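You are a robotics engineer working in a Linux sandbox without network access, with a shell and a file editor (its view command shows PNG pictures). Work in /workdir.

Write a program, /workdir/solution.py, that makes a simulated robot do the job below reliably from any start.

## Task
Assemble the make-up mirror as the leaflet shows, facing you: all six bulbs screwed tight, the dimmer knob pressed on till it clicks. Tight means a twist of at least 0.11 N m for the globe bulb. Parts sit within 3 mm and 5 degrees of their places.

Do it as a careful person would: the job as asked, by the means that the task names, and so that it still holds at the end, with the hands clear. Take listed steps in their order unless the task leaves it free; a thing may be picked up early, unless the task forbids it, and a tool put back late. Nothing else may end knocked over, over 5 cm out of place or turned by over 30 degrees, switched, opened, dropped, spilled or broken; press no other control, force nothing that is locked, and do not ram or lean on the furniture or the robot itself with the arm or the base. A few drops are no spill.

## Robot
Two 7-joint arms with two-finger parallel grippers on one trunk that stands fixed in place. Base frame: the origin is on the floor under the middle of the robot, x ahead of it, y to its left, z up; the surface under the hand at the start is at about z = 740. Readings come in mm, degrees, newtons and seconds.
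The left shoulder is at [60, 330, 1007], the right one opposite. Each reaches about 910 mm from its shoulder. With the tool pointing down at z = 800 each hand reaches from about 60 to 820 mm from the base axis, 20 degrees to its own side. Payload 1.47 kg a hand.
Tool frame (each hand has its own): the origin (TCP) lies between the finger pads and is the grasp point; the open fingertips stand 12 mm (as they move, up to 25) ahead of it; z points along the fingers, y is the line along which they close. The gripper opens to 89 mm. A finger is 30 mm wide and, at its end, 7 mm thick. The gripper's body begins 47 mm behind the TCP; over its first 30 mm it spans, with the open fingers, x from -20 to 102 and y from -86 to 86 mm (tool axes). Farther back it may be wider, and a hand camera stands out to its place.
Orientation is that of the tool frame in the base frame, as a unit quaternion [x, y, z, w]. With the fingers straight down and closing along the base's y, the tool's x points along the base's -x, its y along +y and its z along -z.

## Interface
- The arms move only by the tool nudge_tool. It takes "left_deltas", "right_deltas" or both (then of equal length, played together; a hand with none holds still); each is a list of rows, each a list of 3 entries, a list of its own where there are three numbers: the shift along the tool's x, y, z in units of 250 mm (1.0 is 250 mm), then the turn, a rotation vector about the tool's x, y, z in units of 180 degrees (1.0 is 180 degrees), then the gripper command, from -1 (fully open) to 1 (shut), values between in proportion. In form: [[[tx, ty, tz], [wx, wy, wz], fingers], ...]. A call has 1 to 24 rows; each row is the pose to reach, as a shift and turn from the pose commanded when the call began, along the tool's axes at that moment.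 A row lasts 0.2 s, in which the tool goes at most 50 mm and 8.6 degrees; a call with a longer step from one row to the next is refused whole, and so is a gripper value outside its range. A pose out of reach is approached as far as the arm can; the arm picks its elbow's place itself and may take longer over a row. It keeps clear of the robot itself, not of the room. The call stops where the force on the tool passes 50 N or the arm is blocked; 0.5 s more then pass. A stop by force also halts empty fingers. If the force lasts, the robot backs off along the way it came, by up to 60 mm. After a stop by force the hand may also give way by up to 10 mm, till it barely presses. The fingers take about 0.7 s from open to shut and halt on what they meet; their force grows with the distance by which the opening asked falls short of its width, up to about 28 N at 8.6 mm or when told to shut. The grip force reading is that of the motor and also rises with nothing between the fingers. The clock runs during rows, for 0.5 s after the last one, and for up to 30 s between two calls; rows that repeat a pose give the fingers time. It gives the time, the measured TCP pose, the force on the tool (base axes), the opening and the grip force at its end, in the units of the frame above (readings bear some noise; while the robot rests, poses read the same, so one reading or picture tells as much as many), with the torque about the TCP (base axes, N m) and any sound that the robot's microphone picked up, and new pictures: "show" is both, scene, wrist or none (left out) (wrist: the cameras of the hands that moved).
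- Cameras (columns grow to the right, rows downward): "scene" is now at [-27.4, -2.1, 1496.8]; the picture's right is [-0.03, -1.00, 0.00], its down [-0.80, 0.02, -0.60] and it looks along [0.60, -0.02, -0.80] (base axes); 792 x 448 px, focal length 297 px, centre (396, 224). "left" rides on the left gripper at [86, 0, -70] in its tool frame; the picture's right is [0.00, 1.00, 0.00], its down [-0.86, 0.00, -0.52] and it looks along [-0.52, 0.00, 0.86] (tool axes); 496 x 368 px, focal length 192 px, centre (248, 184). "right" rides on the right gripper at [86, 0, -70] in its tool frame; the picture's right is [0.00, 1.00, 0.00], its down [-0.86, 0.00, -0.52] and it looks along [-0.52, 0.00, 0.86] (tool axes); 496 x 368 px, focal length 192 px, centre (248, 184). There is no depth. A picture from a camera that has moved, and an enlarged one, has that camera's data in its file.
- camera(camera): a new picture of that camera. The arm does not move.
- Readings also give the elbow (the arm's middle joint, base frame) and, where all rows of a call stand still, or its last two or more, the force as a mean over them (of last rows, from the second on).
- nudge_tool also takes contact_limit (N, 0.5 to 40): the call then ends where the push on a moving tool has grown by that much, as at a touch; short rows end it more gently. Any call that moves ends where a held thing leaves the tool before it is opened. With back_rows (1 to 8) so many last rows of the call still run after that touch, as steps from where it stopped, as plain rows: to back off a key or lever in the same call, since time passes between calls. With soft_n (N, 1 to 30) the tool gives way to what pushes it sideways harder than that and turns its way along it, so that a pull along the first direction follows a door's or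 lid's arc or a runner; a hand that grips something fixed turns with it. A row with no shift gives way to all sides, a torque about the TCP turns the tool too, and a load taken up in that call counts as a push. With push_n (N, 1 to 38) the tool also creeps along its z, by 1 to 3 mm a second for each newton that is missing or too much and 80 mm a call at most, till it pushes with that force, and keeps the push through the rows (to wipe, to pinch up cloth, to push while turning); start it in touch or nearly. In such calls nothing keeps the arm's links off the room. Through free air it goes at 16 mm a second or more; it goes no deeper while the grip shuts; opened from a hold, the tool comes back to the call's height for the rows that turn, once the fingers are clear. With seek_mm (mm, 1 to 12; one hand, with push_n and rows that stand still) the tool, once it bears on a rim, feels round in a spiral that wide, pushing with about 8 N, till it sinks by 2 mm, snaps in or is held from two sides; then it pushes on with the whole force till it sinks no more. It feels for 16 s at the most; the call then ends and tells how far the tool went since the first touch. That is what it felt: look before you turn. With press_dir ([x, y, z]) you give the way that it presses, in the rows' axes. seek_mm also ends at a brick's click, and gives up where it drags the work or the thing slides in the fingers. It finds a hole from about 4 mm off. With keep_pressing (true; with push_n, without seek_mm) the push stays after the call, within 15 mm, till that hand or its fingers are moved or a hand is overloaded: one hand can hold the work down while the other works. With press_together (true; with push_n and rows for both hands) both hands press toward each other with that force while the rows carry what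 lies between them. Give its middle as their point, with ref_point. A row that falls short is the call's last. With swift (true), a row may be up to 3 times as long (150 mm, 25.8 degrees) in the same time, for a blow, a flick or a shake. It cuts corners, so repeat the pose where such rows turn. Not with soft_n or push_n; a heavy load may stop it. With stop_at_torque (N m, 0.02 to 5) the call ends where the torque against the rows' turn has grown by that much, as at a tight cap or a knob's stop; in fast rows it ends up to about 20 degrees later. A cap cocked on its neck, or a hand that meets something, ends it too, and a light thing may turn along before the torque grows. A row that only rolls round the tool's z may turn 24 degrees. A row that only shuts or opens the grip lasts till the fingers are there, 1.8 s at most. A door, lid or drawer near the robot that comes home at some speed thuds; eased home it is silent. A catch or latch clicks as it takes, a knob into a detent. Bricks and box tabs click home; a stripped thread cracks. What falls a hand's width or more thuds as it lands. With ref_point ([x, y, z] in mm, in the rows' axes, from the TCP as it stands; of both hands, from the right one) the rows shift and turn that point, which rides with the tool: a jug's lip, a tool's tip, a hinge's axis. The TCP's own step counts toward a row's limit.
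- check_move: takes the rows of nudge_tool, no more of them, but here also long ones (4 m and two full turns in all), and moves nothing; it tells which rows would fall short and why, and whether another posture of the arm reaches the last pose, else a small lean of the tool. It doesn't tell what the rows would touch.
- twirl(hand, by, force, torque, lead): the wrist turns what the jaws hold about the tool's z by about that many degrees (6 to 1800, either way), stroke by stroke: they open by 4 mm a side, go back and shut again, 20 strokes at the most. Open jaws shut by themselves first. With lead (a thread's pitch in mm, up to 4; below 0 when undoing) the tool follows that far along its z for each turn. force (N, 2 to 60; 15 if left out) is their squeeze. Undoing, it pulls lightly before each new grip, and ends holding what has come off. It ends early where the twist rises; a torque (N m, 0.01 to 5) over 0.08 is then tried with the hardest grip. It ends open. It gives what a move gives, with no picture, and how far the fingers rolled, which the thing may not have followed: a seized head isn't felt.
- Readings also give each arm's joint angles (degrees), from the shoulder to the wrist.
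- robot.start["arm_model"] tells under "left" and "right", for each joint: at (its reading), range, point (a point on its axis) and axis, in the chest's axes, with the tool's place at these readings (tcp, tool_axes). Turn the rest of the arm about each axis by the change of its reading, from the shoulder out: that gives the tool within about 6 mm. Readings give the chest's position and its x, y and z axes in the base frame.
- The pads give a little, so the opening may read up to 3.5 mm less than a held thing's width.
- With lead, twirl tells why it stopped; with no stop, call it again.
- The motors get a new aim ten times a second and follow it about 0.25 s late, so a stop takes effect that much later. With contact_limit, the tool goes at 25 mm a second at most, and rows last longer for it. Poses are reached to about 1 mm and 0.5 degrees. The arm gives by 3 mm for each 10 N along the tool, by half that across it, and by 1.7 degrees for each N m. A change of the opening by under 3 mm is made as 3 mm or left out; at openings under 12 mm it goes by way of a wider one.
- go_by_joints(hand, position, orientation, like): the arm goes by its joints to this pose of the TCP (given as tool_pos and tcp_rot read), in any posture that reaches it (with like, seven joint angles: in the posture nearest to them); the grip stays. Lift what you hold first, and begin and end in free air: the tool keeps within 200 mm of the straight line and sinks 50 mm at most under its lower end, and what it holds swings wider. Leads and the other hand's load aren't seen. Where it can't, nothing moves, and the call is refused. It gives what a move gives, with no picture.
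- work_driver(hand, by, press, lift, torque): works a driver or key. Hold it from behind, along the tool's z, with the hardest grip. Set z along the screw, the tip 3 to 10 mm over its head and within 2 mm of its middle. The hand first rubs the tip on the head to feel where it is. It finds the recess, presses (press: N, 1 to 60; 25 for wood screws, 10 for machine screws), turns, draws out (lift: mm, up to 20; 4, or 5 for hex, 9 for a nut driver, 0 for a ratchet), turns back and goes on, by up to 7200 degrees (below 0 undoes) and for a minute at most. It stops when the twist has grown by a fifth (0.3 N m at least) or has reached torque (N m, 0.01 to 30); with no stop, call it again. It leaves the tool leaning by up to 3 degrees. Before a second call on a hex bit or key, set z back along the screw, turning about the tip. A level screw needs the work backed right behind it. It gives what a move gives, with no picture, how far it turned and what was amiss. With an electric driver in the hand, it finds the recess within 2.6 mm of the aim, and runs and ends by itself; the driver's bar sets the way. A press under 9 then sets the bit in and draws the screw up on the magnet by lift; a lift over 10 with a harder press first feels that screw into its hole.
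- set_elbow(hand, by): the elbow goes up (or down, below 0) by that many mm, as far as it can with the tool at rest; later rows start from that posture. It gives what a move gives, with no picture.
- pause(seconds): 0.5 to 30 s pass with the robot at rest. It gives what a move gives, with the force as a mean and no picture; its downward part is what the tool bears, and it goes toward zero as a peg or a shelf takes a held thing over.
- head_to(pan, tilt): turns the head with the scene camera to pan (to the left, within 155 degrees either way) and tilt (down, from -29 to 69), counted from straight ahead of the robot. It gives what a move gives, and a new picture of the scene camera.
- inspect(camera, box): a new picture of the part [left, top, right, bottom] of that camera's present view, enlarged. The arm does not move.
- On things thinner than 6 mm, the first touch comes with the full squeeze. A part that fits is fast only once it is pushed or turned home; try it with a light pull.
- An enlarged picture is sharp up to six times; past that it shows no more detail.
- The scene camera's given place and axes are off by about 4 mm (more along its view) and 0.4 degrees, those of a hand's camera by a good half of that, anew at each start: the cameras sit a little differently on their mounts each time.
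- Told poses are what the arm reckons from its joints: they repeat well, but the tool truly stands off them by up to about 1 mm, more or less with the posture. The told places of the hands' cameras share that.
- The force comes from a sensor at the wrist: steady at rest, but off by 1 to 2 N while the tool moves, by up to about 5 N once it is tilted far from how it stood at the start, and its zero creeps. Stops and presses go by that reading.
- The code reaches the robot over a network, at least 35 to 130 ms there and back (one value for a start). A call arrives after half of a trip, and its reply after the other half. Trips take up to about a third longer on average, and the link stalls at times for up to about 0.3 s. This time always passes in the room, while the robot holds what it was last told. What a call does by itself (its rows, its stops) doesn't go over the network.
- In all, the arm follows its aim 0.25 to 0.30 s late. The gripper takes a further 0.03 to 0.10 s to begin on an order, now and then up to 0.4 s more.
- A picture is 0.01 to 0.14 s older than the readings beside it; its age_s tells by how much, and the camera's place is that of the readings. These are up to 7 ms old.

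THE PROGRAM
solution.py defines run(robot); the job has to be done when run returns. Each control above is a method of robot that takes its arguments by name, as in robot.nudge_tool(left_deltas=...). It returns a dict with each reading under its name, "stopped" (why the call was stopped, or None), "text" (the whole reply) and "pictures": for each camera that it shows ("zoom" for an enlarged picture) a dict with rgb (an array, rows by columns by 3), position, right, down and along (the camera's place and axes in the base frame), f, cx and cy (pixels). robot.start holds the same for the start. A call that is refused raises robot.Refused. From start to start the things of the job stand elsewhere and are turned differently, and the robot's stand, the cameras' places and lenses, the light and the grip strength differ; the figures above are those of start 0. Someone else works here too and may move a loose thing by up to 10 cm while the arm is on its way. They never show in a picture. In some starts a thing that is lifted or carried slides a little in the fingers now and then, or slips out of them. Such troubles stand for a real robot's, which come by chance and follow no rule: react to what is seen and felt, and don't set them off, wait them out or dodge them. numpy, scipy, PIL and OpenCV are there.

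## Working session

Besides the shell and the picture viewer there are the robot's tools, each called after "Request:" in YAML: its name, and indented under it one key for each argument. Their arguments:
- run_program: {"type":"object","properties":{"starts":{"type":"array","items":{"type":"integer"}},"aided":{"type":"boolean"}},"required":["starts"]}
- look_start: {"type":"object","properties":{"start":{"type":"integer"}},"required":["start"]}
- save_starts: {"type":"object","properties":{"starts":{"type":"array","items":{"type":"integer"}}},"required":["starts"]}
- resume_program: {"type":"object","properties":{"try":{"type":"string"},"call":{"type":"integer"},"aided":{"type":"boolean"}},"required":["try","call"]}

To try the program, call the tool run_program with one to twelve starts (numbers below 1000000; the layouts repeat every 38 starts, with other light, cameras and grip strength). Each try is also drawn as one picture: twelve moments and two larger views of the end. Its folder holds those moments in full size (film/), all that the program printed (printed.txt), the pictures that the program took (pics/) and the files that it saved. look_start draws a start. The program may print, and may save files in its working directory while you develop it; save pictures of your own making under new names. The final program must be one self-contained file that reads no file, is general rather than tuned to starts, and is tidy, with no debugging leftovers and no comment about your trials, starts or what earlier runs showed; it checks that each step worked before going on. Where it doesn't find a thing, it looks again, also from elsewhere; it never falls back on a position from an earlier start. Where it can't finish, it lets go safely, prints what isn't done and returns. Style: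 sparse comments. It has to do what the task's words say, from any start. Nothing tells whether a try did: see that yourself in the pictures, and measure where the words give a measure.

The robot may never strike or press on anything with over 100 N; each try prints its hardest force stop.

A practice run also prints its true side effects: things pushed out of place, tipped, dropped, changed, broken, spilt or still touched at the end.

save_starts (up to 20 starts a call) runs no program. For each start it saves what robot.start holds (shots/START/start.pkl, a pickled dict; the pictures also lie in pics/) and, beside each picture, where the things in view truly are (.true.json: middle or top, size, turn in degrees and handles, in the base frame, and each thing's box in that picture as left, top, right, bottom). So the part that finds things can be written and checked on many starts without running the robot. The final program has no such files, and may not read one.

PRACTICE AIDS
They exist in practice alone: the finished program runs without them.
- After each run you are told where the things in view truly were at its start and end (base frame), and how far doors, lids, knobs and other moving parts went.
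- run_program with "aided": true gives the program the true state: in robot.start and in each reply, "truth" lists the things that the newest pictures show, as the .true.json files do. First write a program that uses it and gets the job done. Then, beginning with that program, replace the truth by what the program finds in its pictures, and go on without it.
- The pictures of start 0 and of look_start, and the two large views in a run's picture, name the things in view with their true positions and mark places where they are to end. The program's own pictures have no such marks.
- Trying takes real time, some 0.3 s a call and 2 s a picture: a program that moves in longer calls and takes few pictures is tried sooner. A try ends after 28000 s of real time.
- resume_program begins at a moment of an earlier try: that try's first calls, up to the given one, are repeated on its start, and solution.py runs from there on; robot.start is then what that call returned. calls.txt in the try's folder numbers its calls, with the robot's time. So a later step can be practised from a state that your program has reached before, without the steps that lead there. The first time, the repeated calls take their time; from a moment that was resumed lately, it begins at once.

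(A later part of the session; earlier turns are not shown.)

```bash
cd /workdir && cat src/f_bench.py src/h_foot.py
```

```text
# ---------------------------------------------------------------- the bench

ROUND = {'knob': (knob_outline, np.add(GOLD, (.4, 0, 0)), 13, 18), 'dish': (dish_outline, PINK, 28, 26)}


def leaning(point, tilt, toward, roll):
    """A pose at a point whose z points down, leaning toward a heading."""
    return shift(point) @ turn(Z, toward) @ turn(Y, 180 - tilt) @ turn(Z, roll)


class Bench:
    """The robot at its table: what stands where, and the ways to look, take and put."""

    def __init__(self, robot):
        self.robot, self.state = robot, robot.start
        self.room = Room({'mast': [(shift(-80, 0, 1100), (90, 70, 500), 0)],
                          'behind': [(shift(-768, 0, 1000), (500, 2000, 2000), 0)],
                          'table': [(shift(0, 0, TABLE - 500), (2000, 2000, 500), 0)]})
        self.left, self.right = self.arms = Arm(self, 'left'), Arm(self, 'right')
        self.left.other, self.right.other = self.right, self.left
        self.scene, self.table, self.calibrated = None, None, False
        self.places, self.fitted, self.seen = {}, set(), set()
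        self.count = self.setbacks = self.in_a_row = self.snaps = 0

    def call(self, name, **arguments):
        self.state = {**self.state, **getattr(self.robot, name)(**arguments)}
        self.snaps += 'heard: snap' in self.state['text']
        return self.state

    def note(self, name, T):
        self.places[name] = T
        self.room.things[name] = [(T @ S, half, r) for S, half, r in SHAPES[name.split()[0]]]
        for part in self.fitted & set(SEATS) if name == 'foot' else ():
            self.note(part, T @ SEATS[part])

    def add(self, kind, T):
        self.count += 1
        self.note(f'{kind} {self.count}', T)
        return f'{kind} {self.count}'

    def forget(self, *names):
        for name in names:
            self.places.pop(name, None)
            self.room.things.pop(name, None)

    def loose(self, kind):
        return [name for name in self.places if name.startswith(kind) and name not in self.fitted]

    def missing(self, kind):
        return sum(name.startswith(kind) for name in self.places) < (6 if kind == 'bulb' else 1)

    def spot(self, name):
        return self.places[name][:3, 3]

    @property
    def bearer(self):
        """The arm that holds the frame, if any."""
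        return next((arm for arm in self.arms if arm.held == 'frame'), None)

    def arm_for(self, name):
        """The arm on whose side of the table a thing lies."""
        return self.left if self.spot(name)[1] > self.table[1] else self.right

    def free(self, point, *names):
        """Whether a point lies over the table and not over the large things."""
        areas = {'frame': (0, (96, 118)), 'foot': (0, (98, 55)), 'leaflet': (300, (305, 240))}
        return (abs(point[1] - self.table[1]) < TABLE_HALF - 15 and point[0] > self.table[0] - 40 and
                not any(within(self.places[n] @ shift(x, 0, 0), half, point) for n, (x, half) in areas.items()
                        if n in self.places and n not in names and self.places[n][2, 2] > .9))

    def screened(self, picture, point):
        """Whether the dish or the standing frame, which mirrors things, lies on the line of sight to a point."""
        way = point + unit(picture.pose[:3, 3] - point) * np.arange(-30, 600, 5)[:, None]
        screens = [('dish', (0, 0, -13), (18, 18, 18))]
        if 'frame' in self.fitted:
            screens.append(('frame', (0, 0, 30), (100, 122, 45)))
        return any((np.abs(apply(inv(self.places[name]), way) - middle) < half).all(1).any()
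                   for name, middle, half in screens if name in self.places)

    def floor(self, point):
        on_board = any(within(self.places[name], (110, 75), point) for name in self.loose('board'))
        return BOARD_TOP if on_board else TABLE

    # -- the scene camera

    def find_walls(self):
        self.call('head_to', pan=0, tilt=52)
        self.scene = Camera(self, 'scene', lambda: np.eye(4))
        self.table = find_table(Picture(self.scene.lens, self.scene))
        x, y = self.table[:2]
        self.room.things['walls'] = [(shift(0, y - TABLE_HALF - 485, 1000), (2000, 500, 2000), 0),
                                     (shift(x + TABLE_DEPTH + 470, 0, 1000), (500, 2000, 2000), 0),
                                     (shift(x + 660, y + TABLE_HALF + 485, 1000), (500, 500, 2000), 0)]

    def survey(self):
        """Draws both arms back and notes everything that isn't fitted yet."""
        for arm in self.arms:
            arm.park()
        centre, reach = self.table + (330, 0, 0), 700
        picture = self.scene.overview([self.table + (x, y, 0) for x in (-30, 680) for y in (-570, 570)])
        if 'leaflet' not in self.places:
            self.room.things['cloth'] = find_cloth(picture, centre, reach)
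            score, T = find_leaflet(picture, centre, 400)
            if score > .6:
                self.note('leaflet', T)
        if 'frame' not in self.fitted and not self.bearer:
            self.note_frame(picture, centre, reach)
        self.note_foot(picture, centre, reach)
        self.note_boards(picture, centre, reach)
        if 'dish' in self.fitted and 'foot' in self.places:
            if match(picture, dish_outline, [self.places['dish']], 4)[0] < .25:
                self.fitted.remove('dish')
        for name in ROUND:
            if name not in self.fitted and not self.note_round(name, picture, centre, reach):
                self.forget(name)
        self.note_globes(picture, centre, reach)

    def note_frame(self, picture, centre, reach):
        """Finds the lying frame and, if it has shifted, its rest."""
        score, T = find_frame(picture, centre, reach, self.calibrated)
        if score < .5:
            return self.forget('frame')
        self.note('frame', T)
        rest = self.places.get('rest', T)
        if norm((T - rest)[:3, 3]) > 2.5:
            share, found = best(find_rest(picture, T, near) for near in (rest, flat(*T[:2, 3], FRAME_REST, yaw_of(T))))
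            rest = found if share > .6 else rest
        self.note('rest', rest)

    def note_foot(self, picture, centre, reach):
        """Finds the foot, unless it still stands where it was put."""
        if 'foot' in self.fitted or 'frame' in self.fitted:
            share, T = fit_foot(picture, self.places['foot'])
            if share > .4 and norm(T[:3, 3] - self.spot('foot')) < 4:
                return
        if 'frame' in self.fitted:
            guesses = [self.places['foot'] @ turn(Z, a) for a in range(-30, 31, 3)]
            share, T = fit_foot(picture, match(picture, foot_outline, guesses, 120, 4)[1])
            if share > .4:
                self.note('foot', T)
            return
        self.fitted.discard('foot')
        score, T = find_foot(picture, centre, reach, lambda p: self.free(p, 'foot'))
        if score > .5:
            self.note('foot', T)
        else:
            self.forget('foot')

    def note_boards(self, picture, centre, reach):
        rest = self.places.get('rest', shift(0, 0, 0)) @ shift(0, -35, 0)
        for _, T in find_boards(picture, centre, reach, lambda p: self.free(p) and not within(rest, (105, 165), p)):
            known = [name for name in self.loose('board') if norm(self.spot(name) - T[:3, 3]) < 150]
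            if known:
                self.move_board(known[0], T @ turn(Z, 180 * (T[:3, 0] @ self.places[known[0]][:3, 0] < 0)))
            elif len(self.loose('board')) < 2:
                self.add('board', T)
                for mouth in holders_on(picture, T):
                    self.add('holder', shift(mouth))

    def holders_of(self, board):
        """A board's holders, with their places on it."""
        T = self.places[board]
        return {name: apply(inv(T), self.spot(name))
                for name in self.loose('holder') if within(T, (110, 75), self.spot(name))}

    def move_board(self, board, T):
        for name, mouth in self.holders_of(board).items():
            self.note(name, shift(apply(T, mouth)))
        self.note(board, T)

    def note_round(self, name, picture, centre, reach):
        outline, kind, radius, height = ROUND[name]
        score, T = find_round(picture, outline, kind, radius, BOARD_TOP + height, centre, reach, self.free)
        if score < .6:
            return False
        T = shift(picture.on_plane(picture.project(T[:3, 3]), (self.floor(T[:3, 3]) + height) * Z))
        self.note(name, settle(picture, outline, T, 0)[1])
        return True

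    def note_globes(self, picture, centre, reach):
        """Notes the bulbs in view, and keeps those that may be hidden while any are missing."""
        known = [self.places[name] for name in self.loose('bulb')]
        self.forget(*self.loose('bulb'))
        for score, T in find_globes(picture, centre, reach, self.free):
            point = T[:3, 3]
            if self.screened(picture, point) or score < .75 and fit_globe(self.scene.look(point, 30), point)[0] < .5:
                continue
            standing = picture.on_plane(picture.project(point), (BOARD_TOP + BULB_TIP) * Z)
            if all(norm((standing - self.spot(h))[:2]) > 12 for h in self.loose('holder')):
                standing = picture.on_plane(picture.project(point), (self.floor(point) + GLOBE) * Z)
            self.add('bulb', bulb_at(standing, -Z))
        for T in known:
            if self.missing('bulb') and all(norm(self.spot(name) - T[:3, 3]) > 35 for name in self.loose('bulb')):
                self.add('bulb', T)

    # -- the hand cameras

    def calibrate(self, arm):
        """Finds how a hand's camera sits, from three views of the frame with the wrist rolled."""
        F = self.places['frame']
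        middle = apply(F, 25 * Z)
        toward = yaw_of(pointing(middle, Z, middle - arm.chain.points[1]))
        ways = [(tilt, [leaning(middle, tilt, toward, roll + sense * d) @ shift(0, 0, -215) for d in (0, 100, 200)])
                for tilt in (0, 15, 30) for roll in range(0, 360, 60) for sense in (1, -1)]
        views = [(tilt / 10 + arm.strain(poses[0]), poses) for tilt, poses in ways]
        pictures = []
        first, second, _ = views[arm.reach(views)][1]
        for _ in range(3):
            if pictures:
                arm.roll(rotvec(inv(first) @ second)[2])
            pictures.append(arm.camera.look(apply(F, SOCKETS), 35))
        score, F = find_frame(pictures[0], middle, 110)
        arm.camera.mount = np.zeros(6)
        share = 0
        if score > .4:
            share, F = fit(pictures, frame_outline, F, (8, 8, .3, .1, .1, 2), 8, mount=(2.5, 2.5, 5, .25, .25, .25))
        if share < .65:
            arm.camera.mount = np.zeros(6)
            raise Trouble(f'the {arm.side} camera does not see the frame well')
        self.note('frame', F)

    def hover(self, arm, point, distance=250, away=None):
        """Brings the hand's camera over a point."""
        toward = yaw_of(pointing(point, Z, point - arm.chain.points[1])) if away is None else away
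        views = [(tilt / 12, leaning(point, tilt, toward, roll) @ shift(0, 0, -distance) @ inv(arm.camera.offset))
                 for tilt in ((0, 15, 30) if away is None else (20, 30)) for roll in range(0, 360, 30)]
        arm.reach([(cost + arm.strain(T), [T]) for cost, T in views], width=89)

    def look_round(self, arm, point, away=None, reach=125):
        """Looks down on a point and notes anew the loose things near it."""
        self.hover(arm, point, away=away)
        picture = arm.camera.look(point, reach + 25)
        for name in self.loose('board'):
            if norm(self.spot(name) - point) < reach + 110:
                self.check_board(arm, name, picture)
        for name in ROUND:
            if name in self.loose(name) and norm(self.spot(name) - point) < reach:
                self.note_round(name, picture, self.spot(name), 110)
        known = {name: self.places[name] for name in self.loose('bulb')}
        self.forget(*[name for name, T in known.items() if norm((T[:3, 3] - point)[:2]) < reach - 30])
        for _, T in find_globes(picture, point, reach, self.free):
            share, centre = fit_globe(picture, T[:3, 3])
            if share < .5 or not -6 < centre[2] - TABLE - GLOBE < 60 or self.screened(picture, centre):
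                continue
            close = arm.camera.look(centre, 48)
            centre = fit_globe(close, centre)[1]
            sure, T = True, bulb_at(centre, -Z)
            if not self.holder_under(centre):
                sure, T = find_base(close, centre, self.floor(centre))
            same = [name for name, K in known.items() if norm(K[:3, 3] - centre) < 30]
            name = same[0] if same else self.add('bulb', T)
            self.note(name, known[name] if name in self.seen and not sure else T)
            if sure:
                self.seen.add(name)
        return picture

    def check_board(self, arm, name, picture):
        """Follows a board, with its holders, to where a picture shows it past the fingers and the things on it."""
        T, fingers = self.places[name], hand_balls(arm.opening)
        eye, fingers = picture.eye(T), fingers[fingers[:, 2] > -70]
        holders = [holder_outline(eye - mouth) + np.r_[mouth, np.zeros(9)] for mouth in self.holders_of(name).values()]
        rows = np.vstack([board_outline(eye)] + holders)
        covers = [(apply(arm.pose, sphere[:3]), sphere[3]) for sphere in fingers]
        covers += [(self.spot(thing), radius)
                   for kind, radius in (('bulb', GLOBE), ('knob', 15), ('dish', 32)) for thing in self.loose(kind)]
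        for centre, radius in covers:
            sight, edges = apply(inv(T), centre) - eye, rows[:, :3] - eye
            rows = rows[norm(unit(edges) - unit(sight)) > radius / norm(sight) + 4 / norm(edges)]
        if len(picture.trace(rows, T)[0]) < 25:
            return
        for span, enough in ((10, .55), (45, .9)):
            guesses = T, match(picture, lambda eye: rows, [T @ turn(Z, a) for a in range(-3, 4)], span)[1]
            share, found = max((settle(picture, lambda eye: rows, guess) for guess in guesses),
                               key=lambda f: f[0] - .2 * norm(f[1][:3, 3] - T[:3, 3]) / span)
            if share > enough:
                return self.move_board(name, found)

    def holder_under(self, centre):
        mouth = centre - (BULB_TIP - 13) * Z
        return next((name for name in self.loose('holder') if norm((self.spot(name) - mouth) / (13, 13, 6)) < 1), None)

    # -- taking and putting

    def roomy(self, poses, width, skip=(), up=(14, 30, 50)):
        """The least gap that the hand keeps on its ways to each of these poses: along its z, and from above."""
        poses = np.asarray(poses)
        lanes = [poses @ shift(0, 0, -back) for back in (0, 12, 25, 45, 70)] + [shift(0, 0, z) @ poses for z in up]
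        gaps = np.full(len(poses), 200.)
        for lane in lanes:
            clear = gaps > 0
            gaps[clear] = np.minimum(gaps[clear], self.room.hand_clearance(lane[clear], hand_balls(width), skip))
        return gaps

    def grip_room(self, poses, size, name):
        """The least gap that the hand keeps as it comes to a thing and shuts on it."""
        return np.minimum(self.roomy(poses, size + 11), self.room.hand_clearance(poses, hand_balls(size), (name,)))

    def hidden(self, arm, poses, name):
        """Whether something stands between a thing and the hand's camera in each of these poses."""
        eyes = (poses @ arm.camera.offset)[:, :3, 3]
        sights = self.spot(name) + (eyes - self.spot(name))[:, None] * np.linspace(.1, .6, 9)[:, None]
        skip = name, 'table', *self.loose('board'), *self.loose('holder'), *self.fitted & set(SEATS)
        return self.room.clearance(sights, 0, skip) < 9

    def take(self, arm, name, grasps, size, refit, view=48, square=False, spare=.5):
        """Grips a thing by the best of (cost, grasp in its own frame, poses it is to pass); gives that one's index."""
        width, T = size + 11, self.places[name]
        poses = T @ np.array([grasp[1] for grasp in grasps])
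        gaps, blind = self.grip_room(poses, size, name), self.hidden(arm, poses @ shift(0, 0, -70), name)
        costs = arm.strain(poses) + np.where(gaps > spare, np.maximum(0, 4 - gaps), np.inf) + 5 * blind
        index = arm.reach([(c + cost, [P @ shift(0, 0, -70), P] + [S @ G for S in then or [shift(0, 0, 55) @ T]])
                           for c, P, (cost, G, then) in zip(costs, poses, grasps)], width=width)
        share, found = refit(arm.camera.look(T[:3, 3], view), T)
        if blind[index] and share < .6:
            found = T
        elif share < .45 or norm(found[:3, 3] - T[:3, 3]) > 14:
            self.seen.discard(name)
            raise Moved(f'the {name.split()[0]} is not where it was')
        self.note(name, found)
        moved = found @ inv(T)
        P = (moved if square else shift(found[:3, 3] - T[:3, 3]) @ turn(Z, rotvec(moved)[2], T[:3, 3])) @ poses[index]
        arm.move(P @ shift(0, 0, -32))
        if arm.move(P, step=5, settle=1, contact_limit=5):
            if norm((P - arm.pose)[:3, 3]) > 4:
                raise Trouble(f'the fingers met something by the {name.split()[0]}')
            arm.move(shift(0, 0, 1.5) @ arm.pose, settle=1)
        if abs(arm.grip(0) - size + 1.5) > 4:
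            arm.grip(width)
            raise Trouble(f'the fingers missed the {name.split()[0]}')
        arm.held, arm.grasp, arm.source = name, inv(found) @ arm.pose, found
        self.forget(name)
        return index

    def lift(self, arm):
        """Lifts the held thing, at first slanting away from what overhangs it."""
        def way(aside):
            return [shift(aside + up * Z) @ arm.pose for up in (13, 55)]

        def gap(aside):
            return min(0, self.room.hand_clearance(between([arm.pose, *way(aside)], 5, 8)[1:], arm.balls()).min())

        asides = [0 * Z] + [14 * spoke for spoke in spokes(8) if not self.holder_under(arm.load[:3, 3])]
        arm.move(*way(max(asides, key=lambda aside: gap(aside) - norm(aside) / 7)), step=20, settle=1)

    def check_hold(self, arm, size, refit):
        """Looks how the held thing sits in the fingers."""
        share, T = refit(arm.camera.look(arm.load[:3, 3], size / 2 + 28), arm.load)
        if abs(arm.opening - size + 1.5) > 5:
            raise Slipped(f'the {arm.held.split()[0]} left the fingers')
        if share > .45:
            arm.grasp = inv(T) @ arm.pose
        if share > .7 and arm.held.startswith('bulb'):
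            self.centre(arm)

    def centre(self, arm):
        """Trims the camera's mount by a held globe, which lies midway between the fingers."""
        off = .7 * np.clip(inv(arm.grasp)[1, 3], -1, 1)
        arm.camera.mount = arm.camera.mount + off * np.array([-1.62, 0, 0, 0, .31, 0])
        arm.grasp = arm.grasp @ shift(0, off, 0)

    def release(self, arm, width, back=65):
        name, T = arm.held, arm.load
        arm.grip(width)
        arm.held = None
        self.note(name, T)
        arm.move(arm.pose @ shift(0, 0, -back), step=25)

    # -- 1: the foot

    def foot_goal(self, ignored=()):
        """A clear place near the robot where the foot, with the frame in it, faces the robot."""
        rest = self.spot('rest')
        poses = np.array([flat(rest[0] + x, self.table[1] + y, TABLE, -90)
                          for x in range(150, 330, 5) for y in range(-90, 91, 10)])
        frame = as_balls([(SEATS['frame'] @ S, half, r) for S, half, r in SHAPES['frame'][:1]])
        body, bulbs = np.vstack([as_balls(SHAPES['foot']), frame]), set(self.lying()) - set(ignored)
        gaps = self.room.hand_clearance(poses, body, ('foot', 'table', *self.fitted, *ignored))
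        elbow_room = self.room.hand_clearance(poses, body, set(self.room.things) - bulbs)
        x, y = poses[:, 0, 3], poses[:, 1, 3]
        cost = (x / 8 + np.abs(y) / 60 + (y - self.table[1]) ** 2 / 2500
                + np.maximum(0, 13 - gaps) * 2 + np.maximum(0, 50 - elbow_room) / 8)
        return poses[np.argmin(cost)]

    def foot_path(self, A, B):
        """A cost and poses that carry the foot from A to B, as low as can be."""
        body, swing = as_balls(SHAPES['foot']), wrap(yaw_of(B) - yaw_of(A))
        middle = (A[:3, 3] + B[:3, 3]) / 2
        turning = sorted((middle + (x, y, 0) for x in range(-30, 91, 20) for y in range(-90, 91, 30)),
                         key=lambda p: norm(p - A[:3, 3]) + norm(p - B[:3, 3]))
        for height in (9, 24, 80):
            up = shift(0, 0, height)
            for point in [None] + turning:
                turns = [] if point is None else [flat(*point, yaw_of(A) + swing * s) for s in (0, .5, 1)]
                path = [up @ T for T in (A, *turns, B)]
                gaps = self.room.hand_clearance(path[:1] + between(path, 15, 6), body, ('foot', 'table', *self.fitted))
                ramp = np.arange(len(gaps)) * 1.5 - .5
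                if (gaps > np.minimum(7, np.minimum(gaps[0] + ramp, gaps[-1] + ramp[::-1]))).all():
                    return height / 4 + len(gaps) / 10, path + [B]
        return np.inf, [B]

    def foot_paths(self, A, goal):
        """(cost, path) for carrying the foot to its goal or a part of the way."""
        body, swing = as_balls(SHAPES['foot']), wrap(yaw_of(goal) - yaw_of(A))
        ends = [(0, goal)]
        for share in (.7, .5, .3, 0):
            stops = np.array([shift(x, y, 0) @ goal @ turn(Z, (share - 1) * swing)
                              for x in range(0, 91, 10) for y in range(-60, 61, 20)])
            stops = stops[self.room.hand_clearance(stops, body, ('foot', 'table', *self.fitted)) > 10]
            nearest = stops[np.argsort(norm(stops[:, :3, 3] - goal[:3, 3]))[:1]]
            ends += [(15 + abs(swing) * (1 - share) / 8, B) for B in nearest
                     if abs(swing) * share > 15 or norm(B[:3, 3] - A[:3, 3]) > 30]
        return [(base + cost, path) for base, B in ends for cost, path in [self.foot_path(A, B)]]

    def take_foot(self, goal):
        """Grips the foot's block, across it or by its ends; gives the arm and the way to carry it."""
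        A, tries = self.places['foot'], []
        paths = self.foot_paths(A, goal)
        for size, across, base in ((33.5, 0, 0), (65.5, 90, 6)):
            back = shift(0, 0, 12 - tip_depth(size))
            grasps = [(base + tilt / 15, leaning(SLOT - (15 - tilt / 9) * Z, tilt, across + toward, roll) @ back)
                      for tilt in (0, 12, 24, 36, 46) for toward in (0, 180)[:2 if tilt else 1] for roll in (0, 180)]
            tries += [(arm, size, [(c + cost + arm.strain(np.array(path) @ G).max(), G, path)
                                   for c, G in grasps for cost, path in paths]) for arm in self.arms]
        for arm, size, moves in sorted(tries, key=lambda t: min(cost + t[0].strain(A @ G) for cost, G, _ in t[2])):
            arm.other.park()
            try:
                return arm, moves[self.take(arm, 'foot', moves, size, fit_foot, 105)][2]
            except Cramped:
                continue
        raise Cramped('the foot is out of reach')

    def look_at_foot(self, arm, local=(0, 0, 20)):
        point = apply(self.places['foot'], local)
        self.hover(arm, point, 230)
        picture = arm.camera.look(point, 140)
        T = match(picture, foot_outline, [self.places['foot'] @ turn(Z, a) for a in range(-6, 7, 2)], 12)[1]
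        share, T = fit_foot(picture, T)
        if share < .5:
            raise Trouble('the foot is not where it was')
        self.note('foot', T)
        return T

    def turn_foot(self):
        self.stand = self.foot_goal(self.lying())
        self.stand_bulbs(lambda: self.in_the_way('foot'))
        goal = self.stand = self.foot_goal()
        for _ in range(5):
            A = self.places['foot']
            if abs(wrap(yaw_of(A) + 90)) < 2 and norm(A[:3, 3] - goal[:3, 3]) < 12:
                self.fitted.add('foot')
                return
            arm, path = self.take_foot(goal)
            arm.move(shift(0, 0, path[0][2, 3] - TABLE) @ arm.pose, step=6, settle=1)
            arm.move(*[T @ arm.grasp for T in path[1:-1]], step=15, swing=6, settle=1)
            arm.move(shift(0, 0, 8) @ path[-1] @ arm.grasp, step=20)
            arm.move(path[-1] @ arm.grasp, step=2, settle=1)
            self.release(arm, arm.opening + 14)
            self.note('foot', path[-1])
            self.look_at_foot(arm)
        raise Trouble('the foot does not face the robot')

    # -- 2 and 3: the knob and the dish

    def fetch_round(self, name, size, refit, depths, rolls):
        """Brings the knob or the dish over its seat on the foot; gives the arm that holds it."""
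        arm, seat = self.arm_for(name), SEATS[name]
        arm.other.park()
        self.look_round(arm, self.spot(name))
        share, T = refit(arm.camera.look(self.spot(name), size), self.places[name])
        if share < .45:
            raise Trouble(f'the {name} is not where it was')
        self.note(name, T)
        seats, tip = np.array([self.places['foot'] @ seat @ turn(Z, roll) for roll in rolls]), tip_depth(size)
        grasps = [(tilt / 6 - depth / 3, leaning(-depth * Z, tilt, toward, roll) @ shift(0, 0, -tip - tilt / 4))
                  for depth in depths for tilt in (0, 14, 28) for toward in range(0, 360, 20)
                  for roll in ((0, 180) if tilt else (0,))]

        def costs(G):
            gaps = self.roomy(seats @ G, size + 11, skip=(name,))
            return arm.strain(seats @ G) + np.where(gaps > .5, np.maximum(0, 5 - gaps), np.inf)

        grasps = [(c + costs(G).min(), G, None) for c, G in grasps]
        try:
            self.take(arm, name, grasps, size, refit, spare=2 + 2 * self.in_a_row)
        except Cramped:
            self.stand_bulbs(lambda: self.in_the_way(name))
            arm.other.park()
            self.take(arm, name, grasps, size, refit)
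        self.lift(arm)
        self.check_hold(arm, size, refit)
        ways = [(c, [shift(0, 0, up) @ S @ arm.grasp for up in (75, 0)]) for c, S in zip(costs(arm.grasp), seats)]
        seat = seat @ turn(Z, rolls[arm.reach(ways)])
        picture = arm.camera.look(apply(self.places['foot'] @ seat, -15 * Z), 75)
        share, T = fit_foot(picture, self.places['foot'])
        if share < .3:
            raise Trouble('the foot is not where it was')
        self.note('foot', T)
        arm.move(shift(0, 0, 28) @ T @ seat @ arm.grasp, step=20, settle=1)
        self.check_hold(arm, size, refit)
        return arm, T @ seat

    def install_knob(self):
        arm, seat = self.fetch_round('knob', 26, fit_knob, (14.5, 12), (0,))
        for _ in range(3):
            arm.move(shift(0, 0, 17) @ seat @ arm.grasp, step=6, settle=1)
            self.check_hold(arm, 26, fit_knob)
            if norm(rotvec(inv(seat) @ arm.load)) < 2.5:
                break
        if not arm.insert(seat, -Z, 10, step=1.5):
            raise Trouble('the knob does not find its shaft')
        # Pressed straight down, the outstretched arm would drag the knob outward.
        inward = unit((arm.chain.points[1] - seat[:3, 3]) * (1, 1, 0))
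        for push in (12, 17, 21):
            if not self.snaps:
                arm.press(unit(.2 * inward - Z), push, 8)
        self.release(arm, 37)
        self.fitted.add('knob')
        self.note('knob', seat)

    def press_knob(self):
        """Presses a knob that has not clicked yet with the shut fingers."""
        arm = self.arm_for('knob')
        arm.other.park()
        seat = self.look_at_foot(arm, SHAFT) @ SEATS['knob']
        share, T = fit_knob(arm.camera.look(seat[:3, 3], 35), shift(0, 0, 5) @ seat)
        if share < .5 or norm((T - seat)[:2, 3]) > 4:
            self.fitted.remove('knob')
            raise Trouble('the knob is not on its shaft')
        top = apply(seat, 8 * Z)
        pokes = np.array([leaning(top, tilt, 0, roll) @ shift(0, 0, -tip_depth(0))
                          for tilt in (0, 12) for roll in range(0, 360, 30)])
        gaps = self.roomy(shift(0, 0, -8) @ pokes, 0, skip=('knob', 'foot'))
        ways = [(arm.strain(P) if gap > 3 else np.inf, [shift(0, 0, 60) @ P, P]) for P, gap in zip(pokes, gaps)]
        P = pokes[arm.reach(ways, width=0)]
        arm.move(shift(0, 0, 5) @ P, step=20, settle=1)
        arm.press(-Z, 36, 15)
        self.snaps += P[2, 3] - arm.pose[2, 3] > 7
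        arm.move(shift(0, 0, 60) @ arm.pose, step=20)
        if not self.snaps:
            raise Trouble('the knob does not click')

    def install_dish(self):
        arm, seat = self.fetch_round('dish', 56, fit_dish, (16, 12), range(0, 360, 20))
        arm.move(shift(0, 0, 9) @ seat @ arm.grasp, step=10, settle=1)
        if not arm.insert(seat, -Z, 2.8, step=1.5):
            raise Trouble('the dish does not go into its ring')
        self.release(arm, 67)
        share, T = fit_dish(arm.camera.look(seat[:3, 3], 45), seat)
        if share < .45 or norm(T[:3, 3] - seat[:3, 3]) > 3 or angle(T[:3, 2], Z) > 4:
            raise Trouble('the dish does not sit in its ring')
        self.fitted.add('dish')
```

```bash
cd /workdir && cat src/b_arm.py
```

```text
# ---------------------------------------------------------------- the room and the arms

PARKED = np.radians([-8, -42, 0, 130, 0, 92, 0])
LENS = np.array([86., 0, -70])


def tip_depth(width):
    return np.interp(width, [0, 18, 48, 70, 89], [24, 25, 23, 18.5, 12])


def hand_balls(width):
    """Spheres (x, y, z, radius) in the tool frame that stand for the hand."""
    tip, half = tip_depth(width), width / 2
    knuckle = np.array([np.interp(width, [18, 48, 89], v) for v in ([50, 62, 76], [-46, -54, -68])])
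    root = np.array([half + 12, tip - 48])
    finger = [(x, half + 3.5, tip - 3.5, 3.6) for x in (-12, -4, 4, 12)]
    finger += [(x, half + 6.5, tip - back, 6.6) for x in (-9.5, 0, 9.5) for back in (15, 27, 39)]
    finger += [(x, half + 2, tip - back, 2) for x in (-14, 14) for back in (10, 20, 30, 40)]
    finger += [(0, *(root + (knuckle - root) * s), 12) for s in (0, .5, 1)]
    finger += [(0, 50, -80, 14), (4, 28, -71, 25), (4, 24, -105, 30)]
    finger += [(x, y, -52, 5) for x in (-16, 24) for y in (7, 21)]
    body = [(4, 0, -71, 25), (0, 0, -135, 42), (90, 0, -80, 21), (60, 0, -100, 20), (-42, 0, -100, 20)]
    return np.array(finger + [(x, -y, z, r) for x, y, z, r in finger] + body)


def alike(A, B):
    return (np.abs(A - B)[:3] < (.3, .3, .3, 90)).all()


def as_balls(shape):
    rows = []
    for T, half, rounding in shape:
        half = (half[0], *half)[-3:]
        r = min(half)
        ticks = [np.linspace(r - h, h - r, 1 + int(np.ceil((h - r) / 14))) for h in half]
        rows += [(*p, r + rounding) for p in apply(T, np.stack(np.meshgrid(*ticks), -1).reshape(-1, 3))]
    return np.array(rows)


class Room:
    """Named obstacles, each a list of (pose, half sizes, rounding): boxes or, with two sizes, cylinders."""

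    def __init__(self, things):
        self.things = things

    def clearance(self, centres, radii, skip=(), extra=()):
        """The smallest gap between each set of spheres and the obstacles."""
        gap = np.full(centres.shape[:-2], 200.0)
        points = centres.reshape(-1, 3).astype('f4')
        if not len(points):
            return gap
        low, high = points.min(0) - 150, points.max(0) + 150
        boxes = [b for name, bs in self.things.items() if name not in skip for b in bs]
        for T, half, radius in boxes + list(extra):
            span = np.abs(T[:3, :3]) @ (half[0], *half)[-3:] + radius
            if np.any(T[:3, 3] + span < low) or np.any(T[:3, 3] - span > high):
                continue
            B = inv(T).astype('f4')
            d = np.abs(B[:3, :3] @ points.T + B[:3, 3:])
            d = (d if len(half) == 3 else np.stack([np.hypot(d[0], d[1]), d[2]])) - np.array(half, 'f4')[:, None]
            d = np.sqrt((np.maximum(d, 0) ** 2).sum(0)) + np.minimum(d.max(0), 0)
            gap = np.minimum(gap, (d.reshape(centres.shape[:-1]) - radii).min(-1) - radius)
        return gap

    def hand_clearance(self, poses, balls, skip=()):
        poses = np.asarray(poses)
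        centres = balls[:, :3] @ np.swapaxes(poses[..., :3, :3], -1, -2) + poses[..., None, :3, 3]
        return self.clearance(centres, balls[:, 3], skip)


class Chain:
    """Kinematics of one arm, for many postures at once."""

    RADII = np.array([70, 62, 60, 58, 58, 58, 55, 50, 48, 46, 46, 46, 45, 44, 42])

    def __init__(self, model, chest):
        self.zero, self.limits = np.radians(model['at']), np.radians(model['range'])
        self.points = apply(chest, model['point'])
        self.axes = unit(model['axis']) @ chest[:3, :3].T
        self.tool = chest @ pose(model['tcp'], Rotation.from_matrix(np.array(model['tool_axes']).T).as_matrix())
        self.skew = np.array([np.cross(np.eye(3), a) for a in self.axes])
        self.skew2 = self.skew @ self.skew

    def forward(self, q):
        n = len(q)
        R, t = np.tile(np.eye(3), (n, 1, 1)), np.zeros((n, 3))
        points, axes = np.empty((n, 7, 3)), np.empty((n, 7, 3))
        sin, cos = np.sin(q - self.zero)[..., None, None], np.cos(q - self.zero)[..., None, None]
        for i in range(7):
            points[:, i], axes[:, i] = R @ self.points[i] + t, R @ self.axes[i]
            R = R @ (np.eye(3) + sin[:, i] * self.skew[i] + (1 - cos[:, i]) * self.skew2[i])
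            t = points[:, i] - R @ self.points[i]
        T = np.zeros((n, 4, 4))
        T[:, :3, :3], T[:, :3, 3], T[:, 3, 3] = R, t, 1
        return T @ self.tool, points, axes

    def step(self, q, goal, damping=1e-5):
        T, points, axes = self.forward(q)
        J = np.concatenate([np.cross(axes, T[:, None, :3, 3] - points) / 1000, axes], 2)
        E = goal[..., :3, :3] @ T[:, :3, :3].transpose(0, 2, 1)
        w = (E[:, [2, 0, 1], [1, 2, 0]] - E[:, [1, 2, 0], [2, 0, 1]]) / 2
        w = unit(w) * np.arctan2(norm(w), (np.trace(E, axis1=1, axis2=2) - 1) / 2)[:, None]
        e = np.c_[(goal[..., :3, 3] - T[:, :3, 3]) / 1000, w]
        dq = (J @ np.linalg.solve(J.transpose(0, 2, 1) @ J + damping * np.eye(6), e[..., None]))[..., 0]
        dq /= np.maximum(1, np.abs(dq).max(1, keepdims=True) / .5)
        return q + dq, norm(e * [1000, 1000, 1000, 100, 100, 100])

    def margin(self, q):
        room = np.degrees(np.minimum(q - self.limits[:, 0], self.limits[:, 1] - q))
        room[..., 3] = np.minimum(room[..., 3], np.degrees(q[..., 3]) - 28)
        return room.min(-1)

    def solve(self, goal, seeds):
        q = seeds
        for i in range(24):
            q, error = self.step(q, goal, 1e-3 if i < 14 else 1e-6)
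        q = wrap(q, 2 * np.pi)
        return q[(error < .2) & (self.margin(q) > 0)]

    def follow(self, q, poses):
        """Postures that the arm passes along these poses, and the worst miss."""
        path, worst = [q], np.zeros(len(q))
        for T in poses:
            for _ in range(3):
                q, error = self.step(q, T)
            path.append(q)
            worst = np.maximum(worst, error)
        return np.stack(path, 1), worst

    def links(self, q):
        """Tool poses and the centres of spheres that stand for the arm."""
        T, p, a = self.forward(q.reshape(-1, 7))
        shoulder, upper, elbow, wrist, flange, z = p[:, 1], p[:, 2], p[:, 3], p[:, 4], p[:, 6], T[:, :3, 2]
        fore = a[:, 4] * np.sign(((elbow - wrist) * a[:, 4]).sum(1))[:, None]
        centres = np.stack([shoulder, shoulder * .67 + upper * .33, shoulder * .33 + upper * .67,
                            upper * .5 + elbow * .5, elbow + 45 * a[:, 3], elbow - 45 * a[:, 3],
                            wrist + 280 * fore, wrist + 200 * fore, wrist + 120 * fore, wrist + 50 * fore,
                            wrist + 40 * a[:, 5], wrist - 40 * a[:, 5],
                            flange - 105 * z, flange - 65 * z, flange - 25 * z], 1)
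        return T.reshape(*q.shape[:-1], 4, 4), centres.reshape(*q.shape[:-1], -1, 3)


class Arm:
    """One arm with its hand and camera."""

    def __init__(self, job, side):
        self.job, self.side, self.room = job, side, job.room
        self.sign = 1 if side == 'left' else -1
        start = job.robot.start
        self.chain = Chain(start['arm_model'][side], pose(start['chest position'], np.array(start['chest axes']).T))
        self.width = self.reading('opening')
        self.held, self.grasp, self.source, self.vain = None, np.eye(4), None, []
        rotation = Rotation.from_quat(self.reading('tcp_rot'))
        self.bias = start['pictures'][side]['position'] - self.reading('tool_pos') - rotation.apply(LENS)
        self.camera = Camera(job, side, lambda: self.pose)
        self.other = None

    def reading(self, name):
        return np.array(self.job.state[f'{self.side}_{name}'], float)

    @property
    def pose(self):
        return pose(self.reading('tool_pos') + self.bias, Rotation.from_quat(self.reading('tcp_rot')).as_matrix())

    @property
    def joints(self):
        return np.radians(self.reading('joint angles'))

    @property
    def opening(self):
        return float(self.reading('opening'))

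    @property
    def twist(self):
        return self.reading('torque') @ self.pose[:3, 2]

    @property
    def parked(self):
        return np.abs(self.joints - PARKED).max() < .3

    def balls(self, width=None):
        width = max(self.width, self.opening) if width is None else width
        if not self.held:
            return hand_balls(width)
        load = as_balls(SHAPES[self.held.split()[0]])
        return np.vstack([hand_balls(width), np.c_[apply(inv(self.grasp), load[:, :3]), load[:, 3]]])

    @property
    def load(self):
        """The pose of the held thing."""
        return self.pose @ inv(self.grasp)

    def strain(self, poses):
        """A rough cost for poses near the end of the arm's reach."""
        poses = np.asarray(poses)
        stretch = norm(poses[..., :3, 3] - 269 * poses[..., :3, 2] - self.chain.points[1])
        return np.where(stretch > 725, np.inf, (np.maximum(0, stretch - 620) + np.maximum(0, 300 - stretch)) / 25)

    def as_obstacle(self):
        T, centres = self.chain.links(self.joints)
        hand = [(T @ shift(0, 0, -70), (20, 70, 45), 15), (T @ shift(70, 0, -85), (15, 0, 0), 22),
                (T @ shift(0, 0, -5), (10, self.opening / 2 + 8, 22), 7)]
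        return [(shift(c), (0, 0, 0), r) for c, r in zip(centres, Chain.RADII)] + hand

    def gaps(self, q, skip=(), width=None):
        """Clearance of the arm's links and of the hand in these postures."""
        T, centres = self.chain.links(q)
        balls, other = self.balls(width), self.other.as_obstacle()
        hand = balls[:, :3] @ np.swapaxes(T[..., :3, :3], -1, -2) + T[..., None, :3, 3]
        base = [(shift(*self.chain.points[0, :2], 850), (0, 0, 160), 75)]
        arm = np.minimum(self.room.clearance(centres[..., 1:, :], Chain.RADII[1:], (), other),
                         self.room.clearance(centres[..., 8:, :], Chain.RADII[8:], self.room.things, base))
        return arm, self.room.clearance(hand, balls[:, 3], skip, other + base)

    # -- plain moves

    def rows(self, steps, **options):
        fingers = float(np.clip(1 - 2 * self.width / 89, -1, 1))
        rows = [[(S[:3, 3] / 250).tolist(), (rotvec(S) / 180).tolist(), fingers] for S in steps]
        stopped = self.job.call('nudge_tool', **{f'{self.side}_deltas': rows}, **options)['stopped']
        if stopped and 'left the tool' in stopped:
            raise Slipped('a thing slipped out of the fingers')
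        return stopped

    def move(self, *poses, step=45, swing=8, settle=0, width=None, **options):
        """Goes along straight lines; tells whether a touch stopped it."""
        self.width = self.width if width is None else width
        path = between([self.pose, *poses], step, swing)
        path += path[-1:] * settle
        while path:
            back = inv(self.pose)
            if self.rows([back @ T for T in path[:24]], **options):
                if not options:
                    raise Trouble('the arm was stopped')
                return True
            if 'out of reach' in self.job.state['text']:
                raise Trouble('a pose was out of reach')
            path = path[24:]
        return False

    def roll(self, degrees, advance=0., pace=22, axis=np.eye(4), **options):
        """Rolls the hand about the z of a pose in its own frame; tells whether something stopped it."""
        n = max(1, int(np.ceil(abs(degrees) / pace)))
        step = axis @ shift(0, 0, advance / n) @ turn(Z, degrees / n) @ inv(axis)
        for count in map(len, np.array_split(range(n), -(-n // 23))):
            if self.rows([np.linalg.matrix_power(step, min(i + 1, count)) for i in range(count + 1)], **options):
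                return True
        return False

    def press(self, way, force, rows=2, **options):
        self.rows([np.eye(4)] * rows, push_n=force, press_dir=(way @ self.pose[:3, :3]).tolist(), **options)

    def insert(self, goal, way, short, step=2):
        """Carries the held thing to a pose, feeling for the hole if it stops short; tells whether it got there."""
        def left():
            return (goal - self.load)[:3, 3] @ way

        self.move(goal @ self.grasp, step=step, settle=1, contact_limit=2.5)
        for seek in (False, True):
            if seek and left() > short:
                self.press(way, 5, seek_mm=4)
            before = np.inf
            while short < left() < before - 1.5:
                before = left()
                self.press(way, 5, 4)
        return left() <= short

    def grip(self, width):
        self.width = width
        self.rows([np.eye(4)])
        return self.opening

    # -- planned moves

    def rate(self, paths, misses, skip, width):
        """A cost in seconds for how cramped each joint path is."""
        cost = np.full(len(paths), np.inf)
        margin = self.chain.margin(paths).min(1)
        pace = np.degrees(np.abs(np.diff(paths, axis=1)).max((1, 2), initial=0))
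        ok = (misses < .5) & (margin > 3) & (pace < 25)
        if ok.any():
            arm, hand = self.gaps(paths[ok], skip, width)
            arm = arm.min(1)
            flipped = np.maximum(0, np.abs(paths[ok, -1, 4]) - 1.7) + np.maximum(0, .3 - paths[ok, -1, 5])
            flipped += 3 * np.maximum(0, paths[ok, :, 3].max(1) - 2.6)
            cost[ok] = (np.maximum(0, 18 - margin[ok]) ** 2 * .04 + np.maximum(0, 60 - arm) ** 2 * .004
                        + np.maximum(0, pace[ok] - 10) * .4 + 2.5 * flipped
                        + np.where((arm < 13) | (hand[:, 0] < 2), np.inf, 0))
        return cost

    def postures(self, poses, skip=(), width=None, count=48):
        """Postures at the first pose from which the arm can follow the rest, with costs."""
        rng = np.random.default_rng(count + self.job.setbacks)
        low, high = [-110, -50, -150, 40, -170, -60, -170], [110, 90, 150, 150, 170, 150, 170]
        seeds = np.radians(rng.uniform(low, high, (count, 7)))
        seeds[:count // 4] = self.joints + rng.normal(0, .3, (count // 4, 7))
        q = self.chain.solve(poses[0], seeds)
        if not len(q):
            return q, np.zeros(0)
        cost = self.rate(*self.chain.follow(q, between(poses, 30, 8)), skip, width)
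        return q[np.isfinite(cost)], cost[np.isfinite(cost)]

    def passable(self, a, b, skip):
        """Whether going by the joints from postures a to b stays well clear."""
        s = np.linspace(0, 1, int(np.clip(np.abs(b - a).max() / .12, 8, 30)))
        paths = a[:, None] + (b - a)[:, None] * s[:, None]
        p = self.chain.forward(paths.reshape(-1, 7))[0][:, :3, 3].reshape(len(a), -1, 3)
        chord = p[:, :1] + (p[:, -1:] - p[:, :1]) * s[:, None]
        ok = (norm(p - chord).max(1) < 170) & (p[..., 2].min(1) > p[:, [0, -1], 2].min(1) - 35)
        if ok.any():
            gone = norm(np.diff(p[ok], axis=1, prepend=p[ok, :1])).cumsum(1) / 4
            clear = np.ones(ok.sum(), bool)
            for gap in self.gaps(paths[ok], skip):
                need = np.minimum(30, np.minimum(gap[:, :1] + gone, gap[:, -1:] + gone[:, -1:] - gone) - 4)
                clear &= (gap >= need).all(1)
            ok[ok] = clear
        return ok

    def route(self, goals, costs, skip=()):
        """Grows two trees of free moves till they meet: gives the cost, the goal's index and the postures to go by."""
        def seconds(a, b):
            return 1 + np.degrees(np.abs(a - b).max(-1)) / 50

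        rng = np.random.default_rng(1 + self.job.setbacks)
        trees, tried = ([(0, 0, [self.joints])], [(c, i, [q]) for i, (c, q) in enumerate(zip(costs, goals))]), set()
        for _ in range(9):
            tips = [np.array([way[-1] for _, _, way in tree]) for tree in trees]
            total = np.add.outer(*[[c for c, _, _ in tree] for tree in trees]) + seconds(tips[0][:, None], tips[1])
            pairs = [p for p in zip(*np.unravel_index(np.argsort(total, None), total.shape)) if p not in tried][:60]
            tried.update(pairs)
            for a, b in (np.transpose(pairs[n:n + 12]) for n in range(0, len(pairs), 12)):
                for k in np.flatnonzero(self.passable(tips[0][a], tips[1][b], skip)):
                    return total[a[k], b[k]], trees[1][b[k]][1], trees[0][a[k]][2][1:] + trees[1][b[k]][2][::-1]
            for tree, own, others in zip(trees, tips, tips[::-1]):
                parents, aims = rng.integers(len(own), size=150), others[rng.integers(len(others), size=150)]
                q = own[parents] + (aims - own[parents]) * rng.uniform(0, .6, (150, 1))
                q += rng.normal(0, 1, q.shape) * rng.choice([.12, .25, .5], (150, 1))
                sound = (self.chain.margin(q) > 6) & (q[:, 5] > np.minimum(.2, own[parents, 5] - .2))
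                gap = np.where(sound, np.minimum(*self.gaps(q, skip)), 0)
                keep = np.flatnonzero(gap > 45)[:40]
                for k in keep[self.passable(own[parents[keep]], q[keep], skip)][:16] if len(keep) else ():
                    cost, index, way = tree[parents[k]]
                    tree.append((cost + seconds(way[-1], q[k]), index, way + [q[k]]))
        return np.inf, 0, None

    def straight(self, poses, skip, width):
        """The cost of going on to these poses along straight lines from where the arm is."""
        lead = between([self.pose, poses[0]], 30, 8)
        path, miss = self.chain.follow(self.joints[None], lead + between(poses, 30, 8))
        gap = self.gaps(path[0, :len(lead) + 1], skip)[1]
        if gap.min() < min(20, gap[0] - 3, gap[-1] - 3):
            return np.inf
        return self.rate(path[:, 1:], miss, skip, width)[0] + .17 * len(lead)

    def plan(self, options, skip=(), width=None):
        """Picks among (cost, poses), shunning where it has just failed: gives the index and the postures to go by."""
        options = [(cost + 8 * sum(alike(poses[0], T) for T in self.vain), poses) for cost, poses in options]
        order = sorted((i for i, o in enumerate(options) if np.isfinite(o[0])), key=lambda i: options[i][0])
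        order = order[:30] + order[30::1 + len(order) // 50]
        for count in (48, 200):
            goals, choice, usable = [], (np.inf, 0, []), 0
            for i in order:
                base, poses = options[i]
                if usable >= 3 and base > min(choice[0], *(g[0] + 2 for g in goals)) - 1 or usable >= 12:
                    break
                q, cost = self.postures(poses, skip, width, count)
                if len(q):
                    cost, far = base + cost, np.degrees(np.abs(q - self.joints).max(1)) / 50
                    goals += [(cost[k], i, q[k], far[k]) for k in np.argsort(cost + far)[:4]]
                    choice, usable = min(choice, (base + self.straight(poses, skip, width), i, [])), usable + 1
            goals = sorted((g for g in goals if g[0] + g[3] + 1 < choice[0]), key=lambda g: g[0] + g[3])[:8]
            if goals:
                cost, k, way = self.route([g[2] for g in goals], [g[0] for g in goals], skip)
                choice = (cost, goals[k][1], way) if cost < choice[0] else choice
            if np.isfinite(choice[0]):
                return choice[1:]
        raise Cramped(f'the {self.side} arm finds no way there')

    def reach(self, options, skip=(), width=None, step=45):
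        """Goes to the first pose of the best option and gives that option's index."""
        for _ in range(3):
            index, way = self.plan(options, skip, width)
            if self.go(way):
                if not way or width not in (None, self.width):
                    self.move(options[index][1][0], step=step, width=width, settle=1)
                return index
        raise Trouble(f'the {self.side} arm does not keep to its way')

    def go(self, way):
        """Goes by the joints through these postures, in short legs; tells whether the arm kept to them."""
        for goal in way:
            poses = self.chain.forward(np.linspace(self.joints, goal, 9))[0]
            swing = norm(rotvec(inv(poses[:-1]) @ poses[1:])).sum()
            length = norm(np.diff(poses[:, :3, 3], axis=0)).sum()
            legs = 1 + int(max(np.degrees(np.abs(goal - self.joints).max()) / 40, swing / 36, length / 200))
            for q in np.linspace(self.joints, goal, legs + 1)[1:]:
                T, centres = self.chain.links(q)
                stopped = self.job.call('go_by_joints', hand=self.side, position=T[:3, 3].tolist(),
                                        orientation=Rotation.from_matrix(T[:3, :3]).as_quat().tolist(),
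                                        like=np.degrees(q).tolist())['stopped']
                if stopped:
                    raise (Slipped if 'left the tool' in stopped else Trouble)(stopped)
                if norm(self.chain.links(self.joints)[1] - centres).max() > 45:
                    return False
        return True

    def park(self):
        """Draws the arm back beside the table, out of the scene camera's view."""
        for _ in range(3):
            way = [] if self.parked else self.route([PARKED], [0])[2]
            if way is not None and self.go(way):
                return
        raise Trouble(f'the {self.side} arm finds no way back')

    def travel(self, *poses, **options):
        self.reach([(0, poses)], **options)
```

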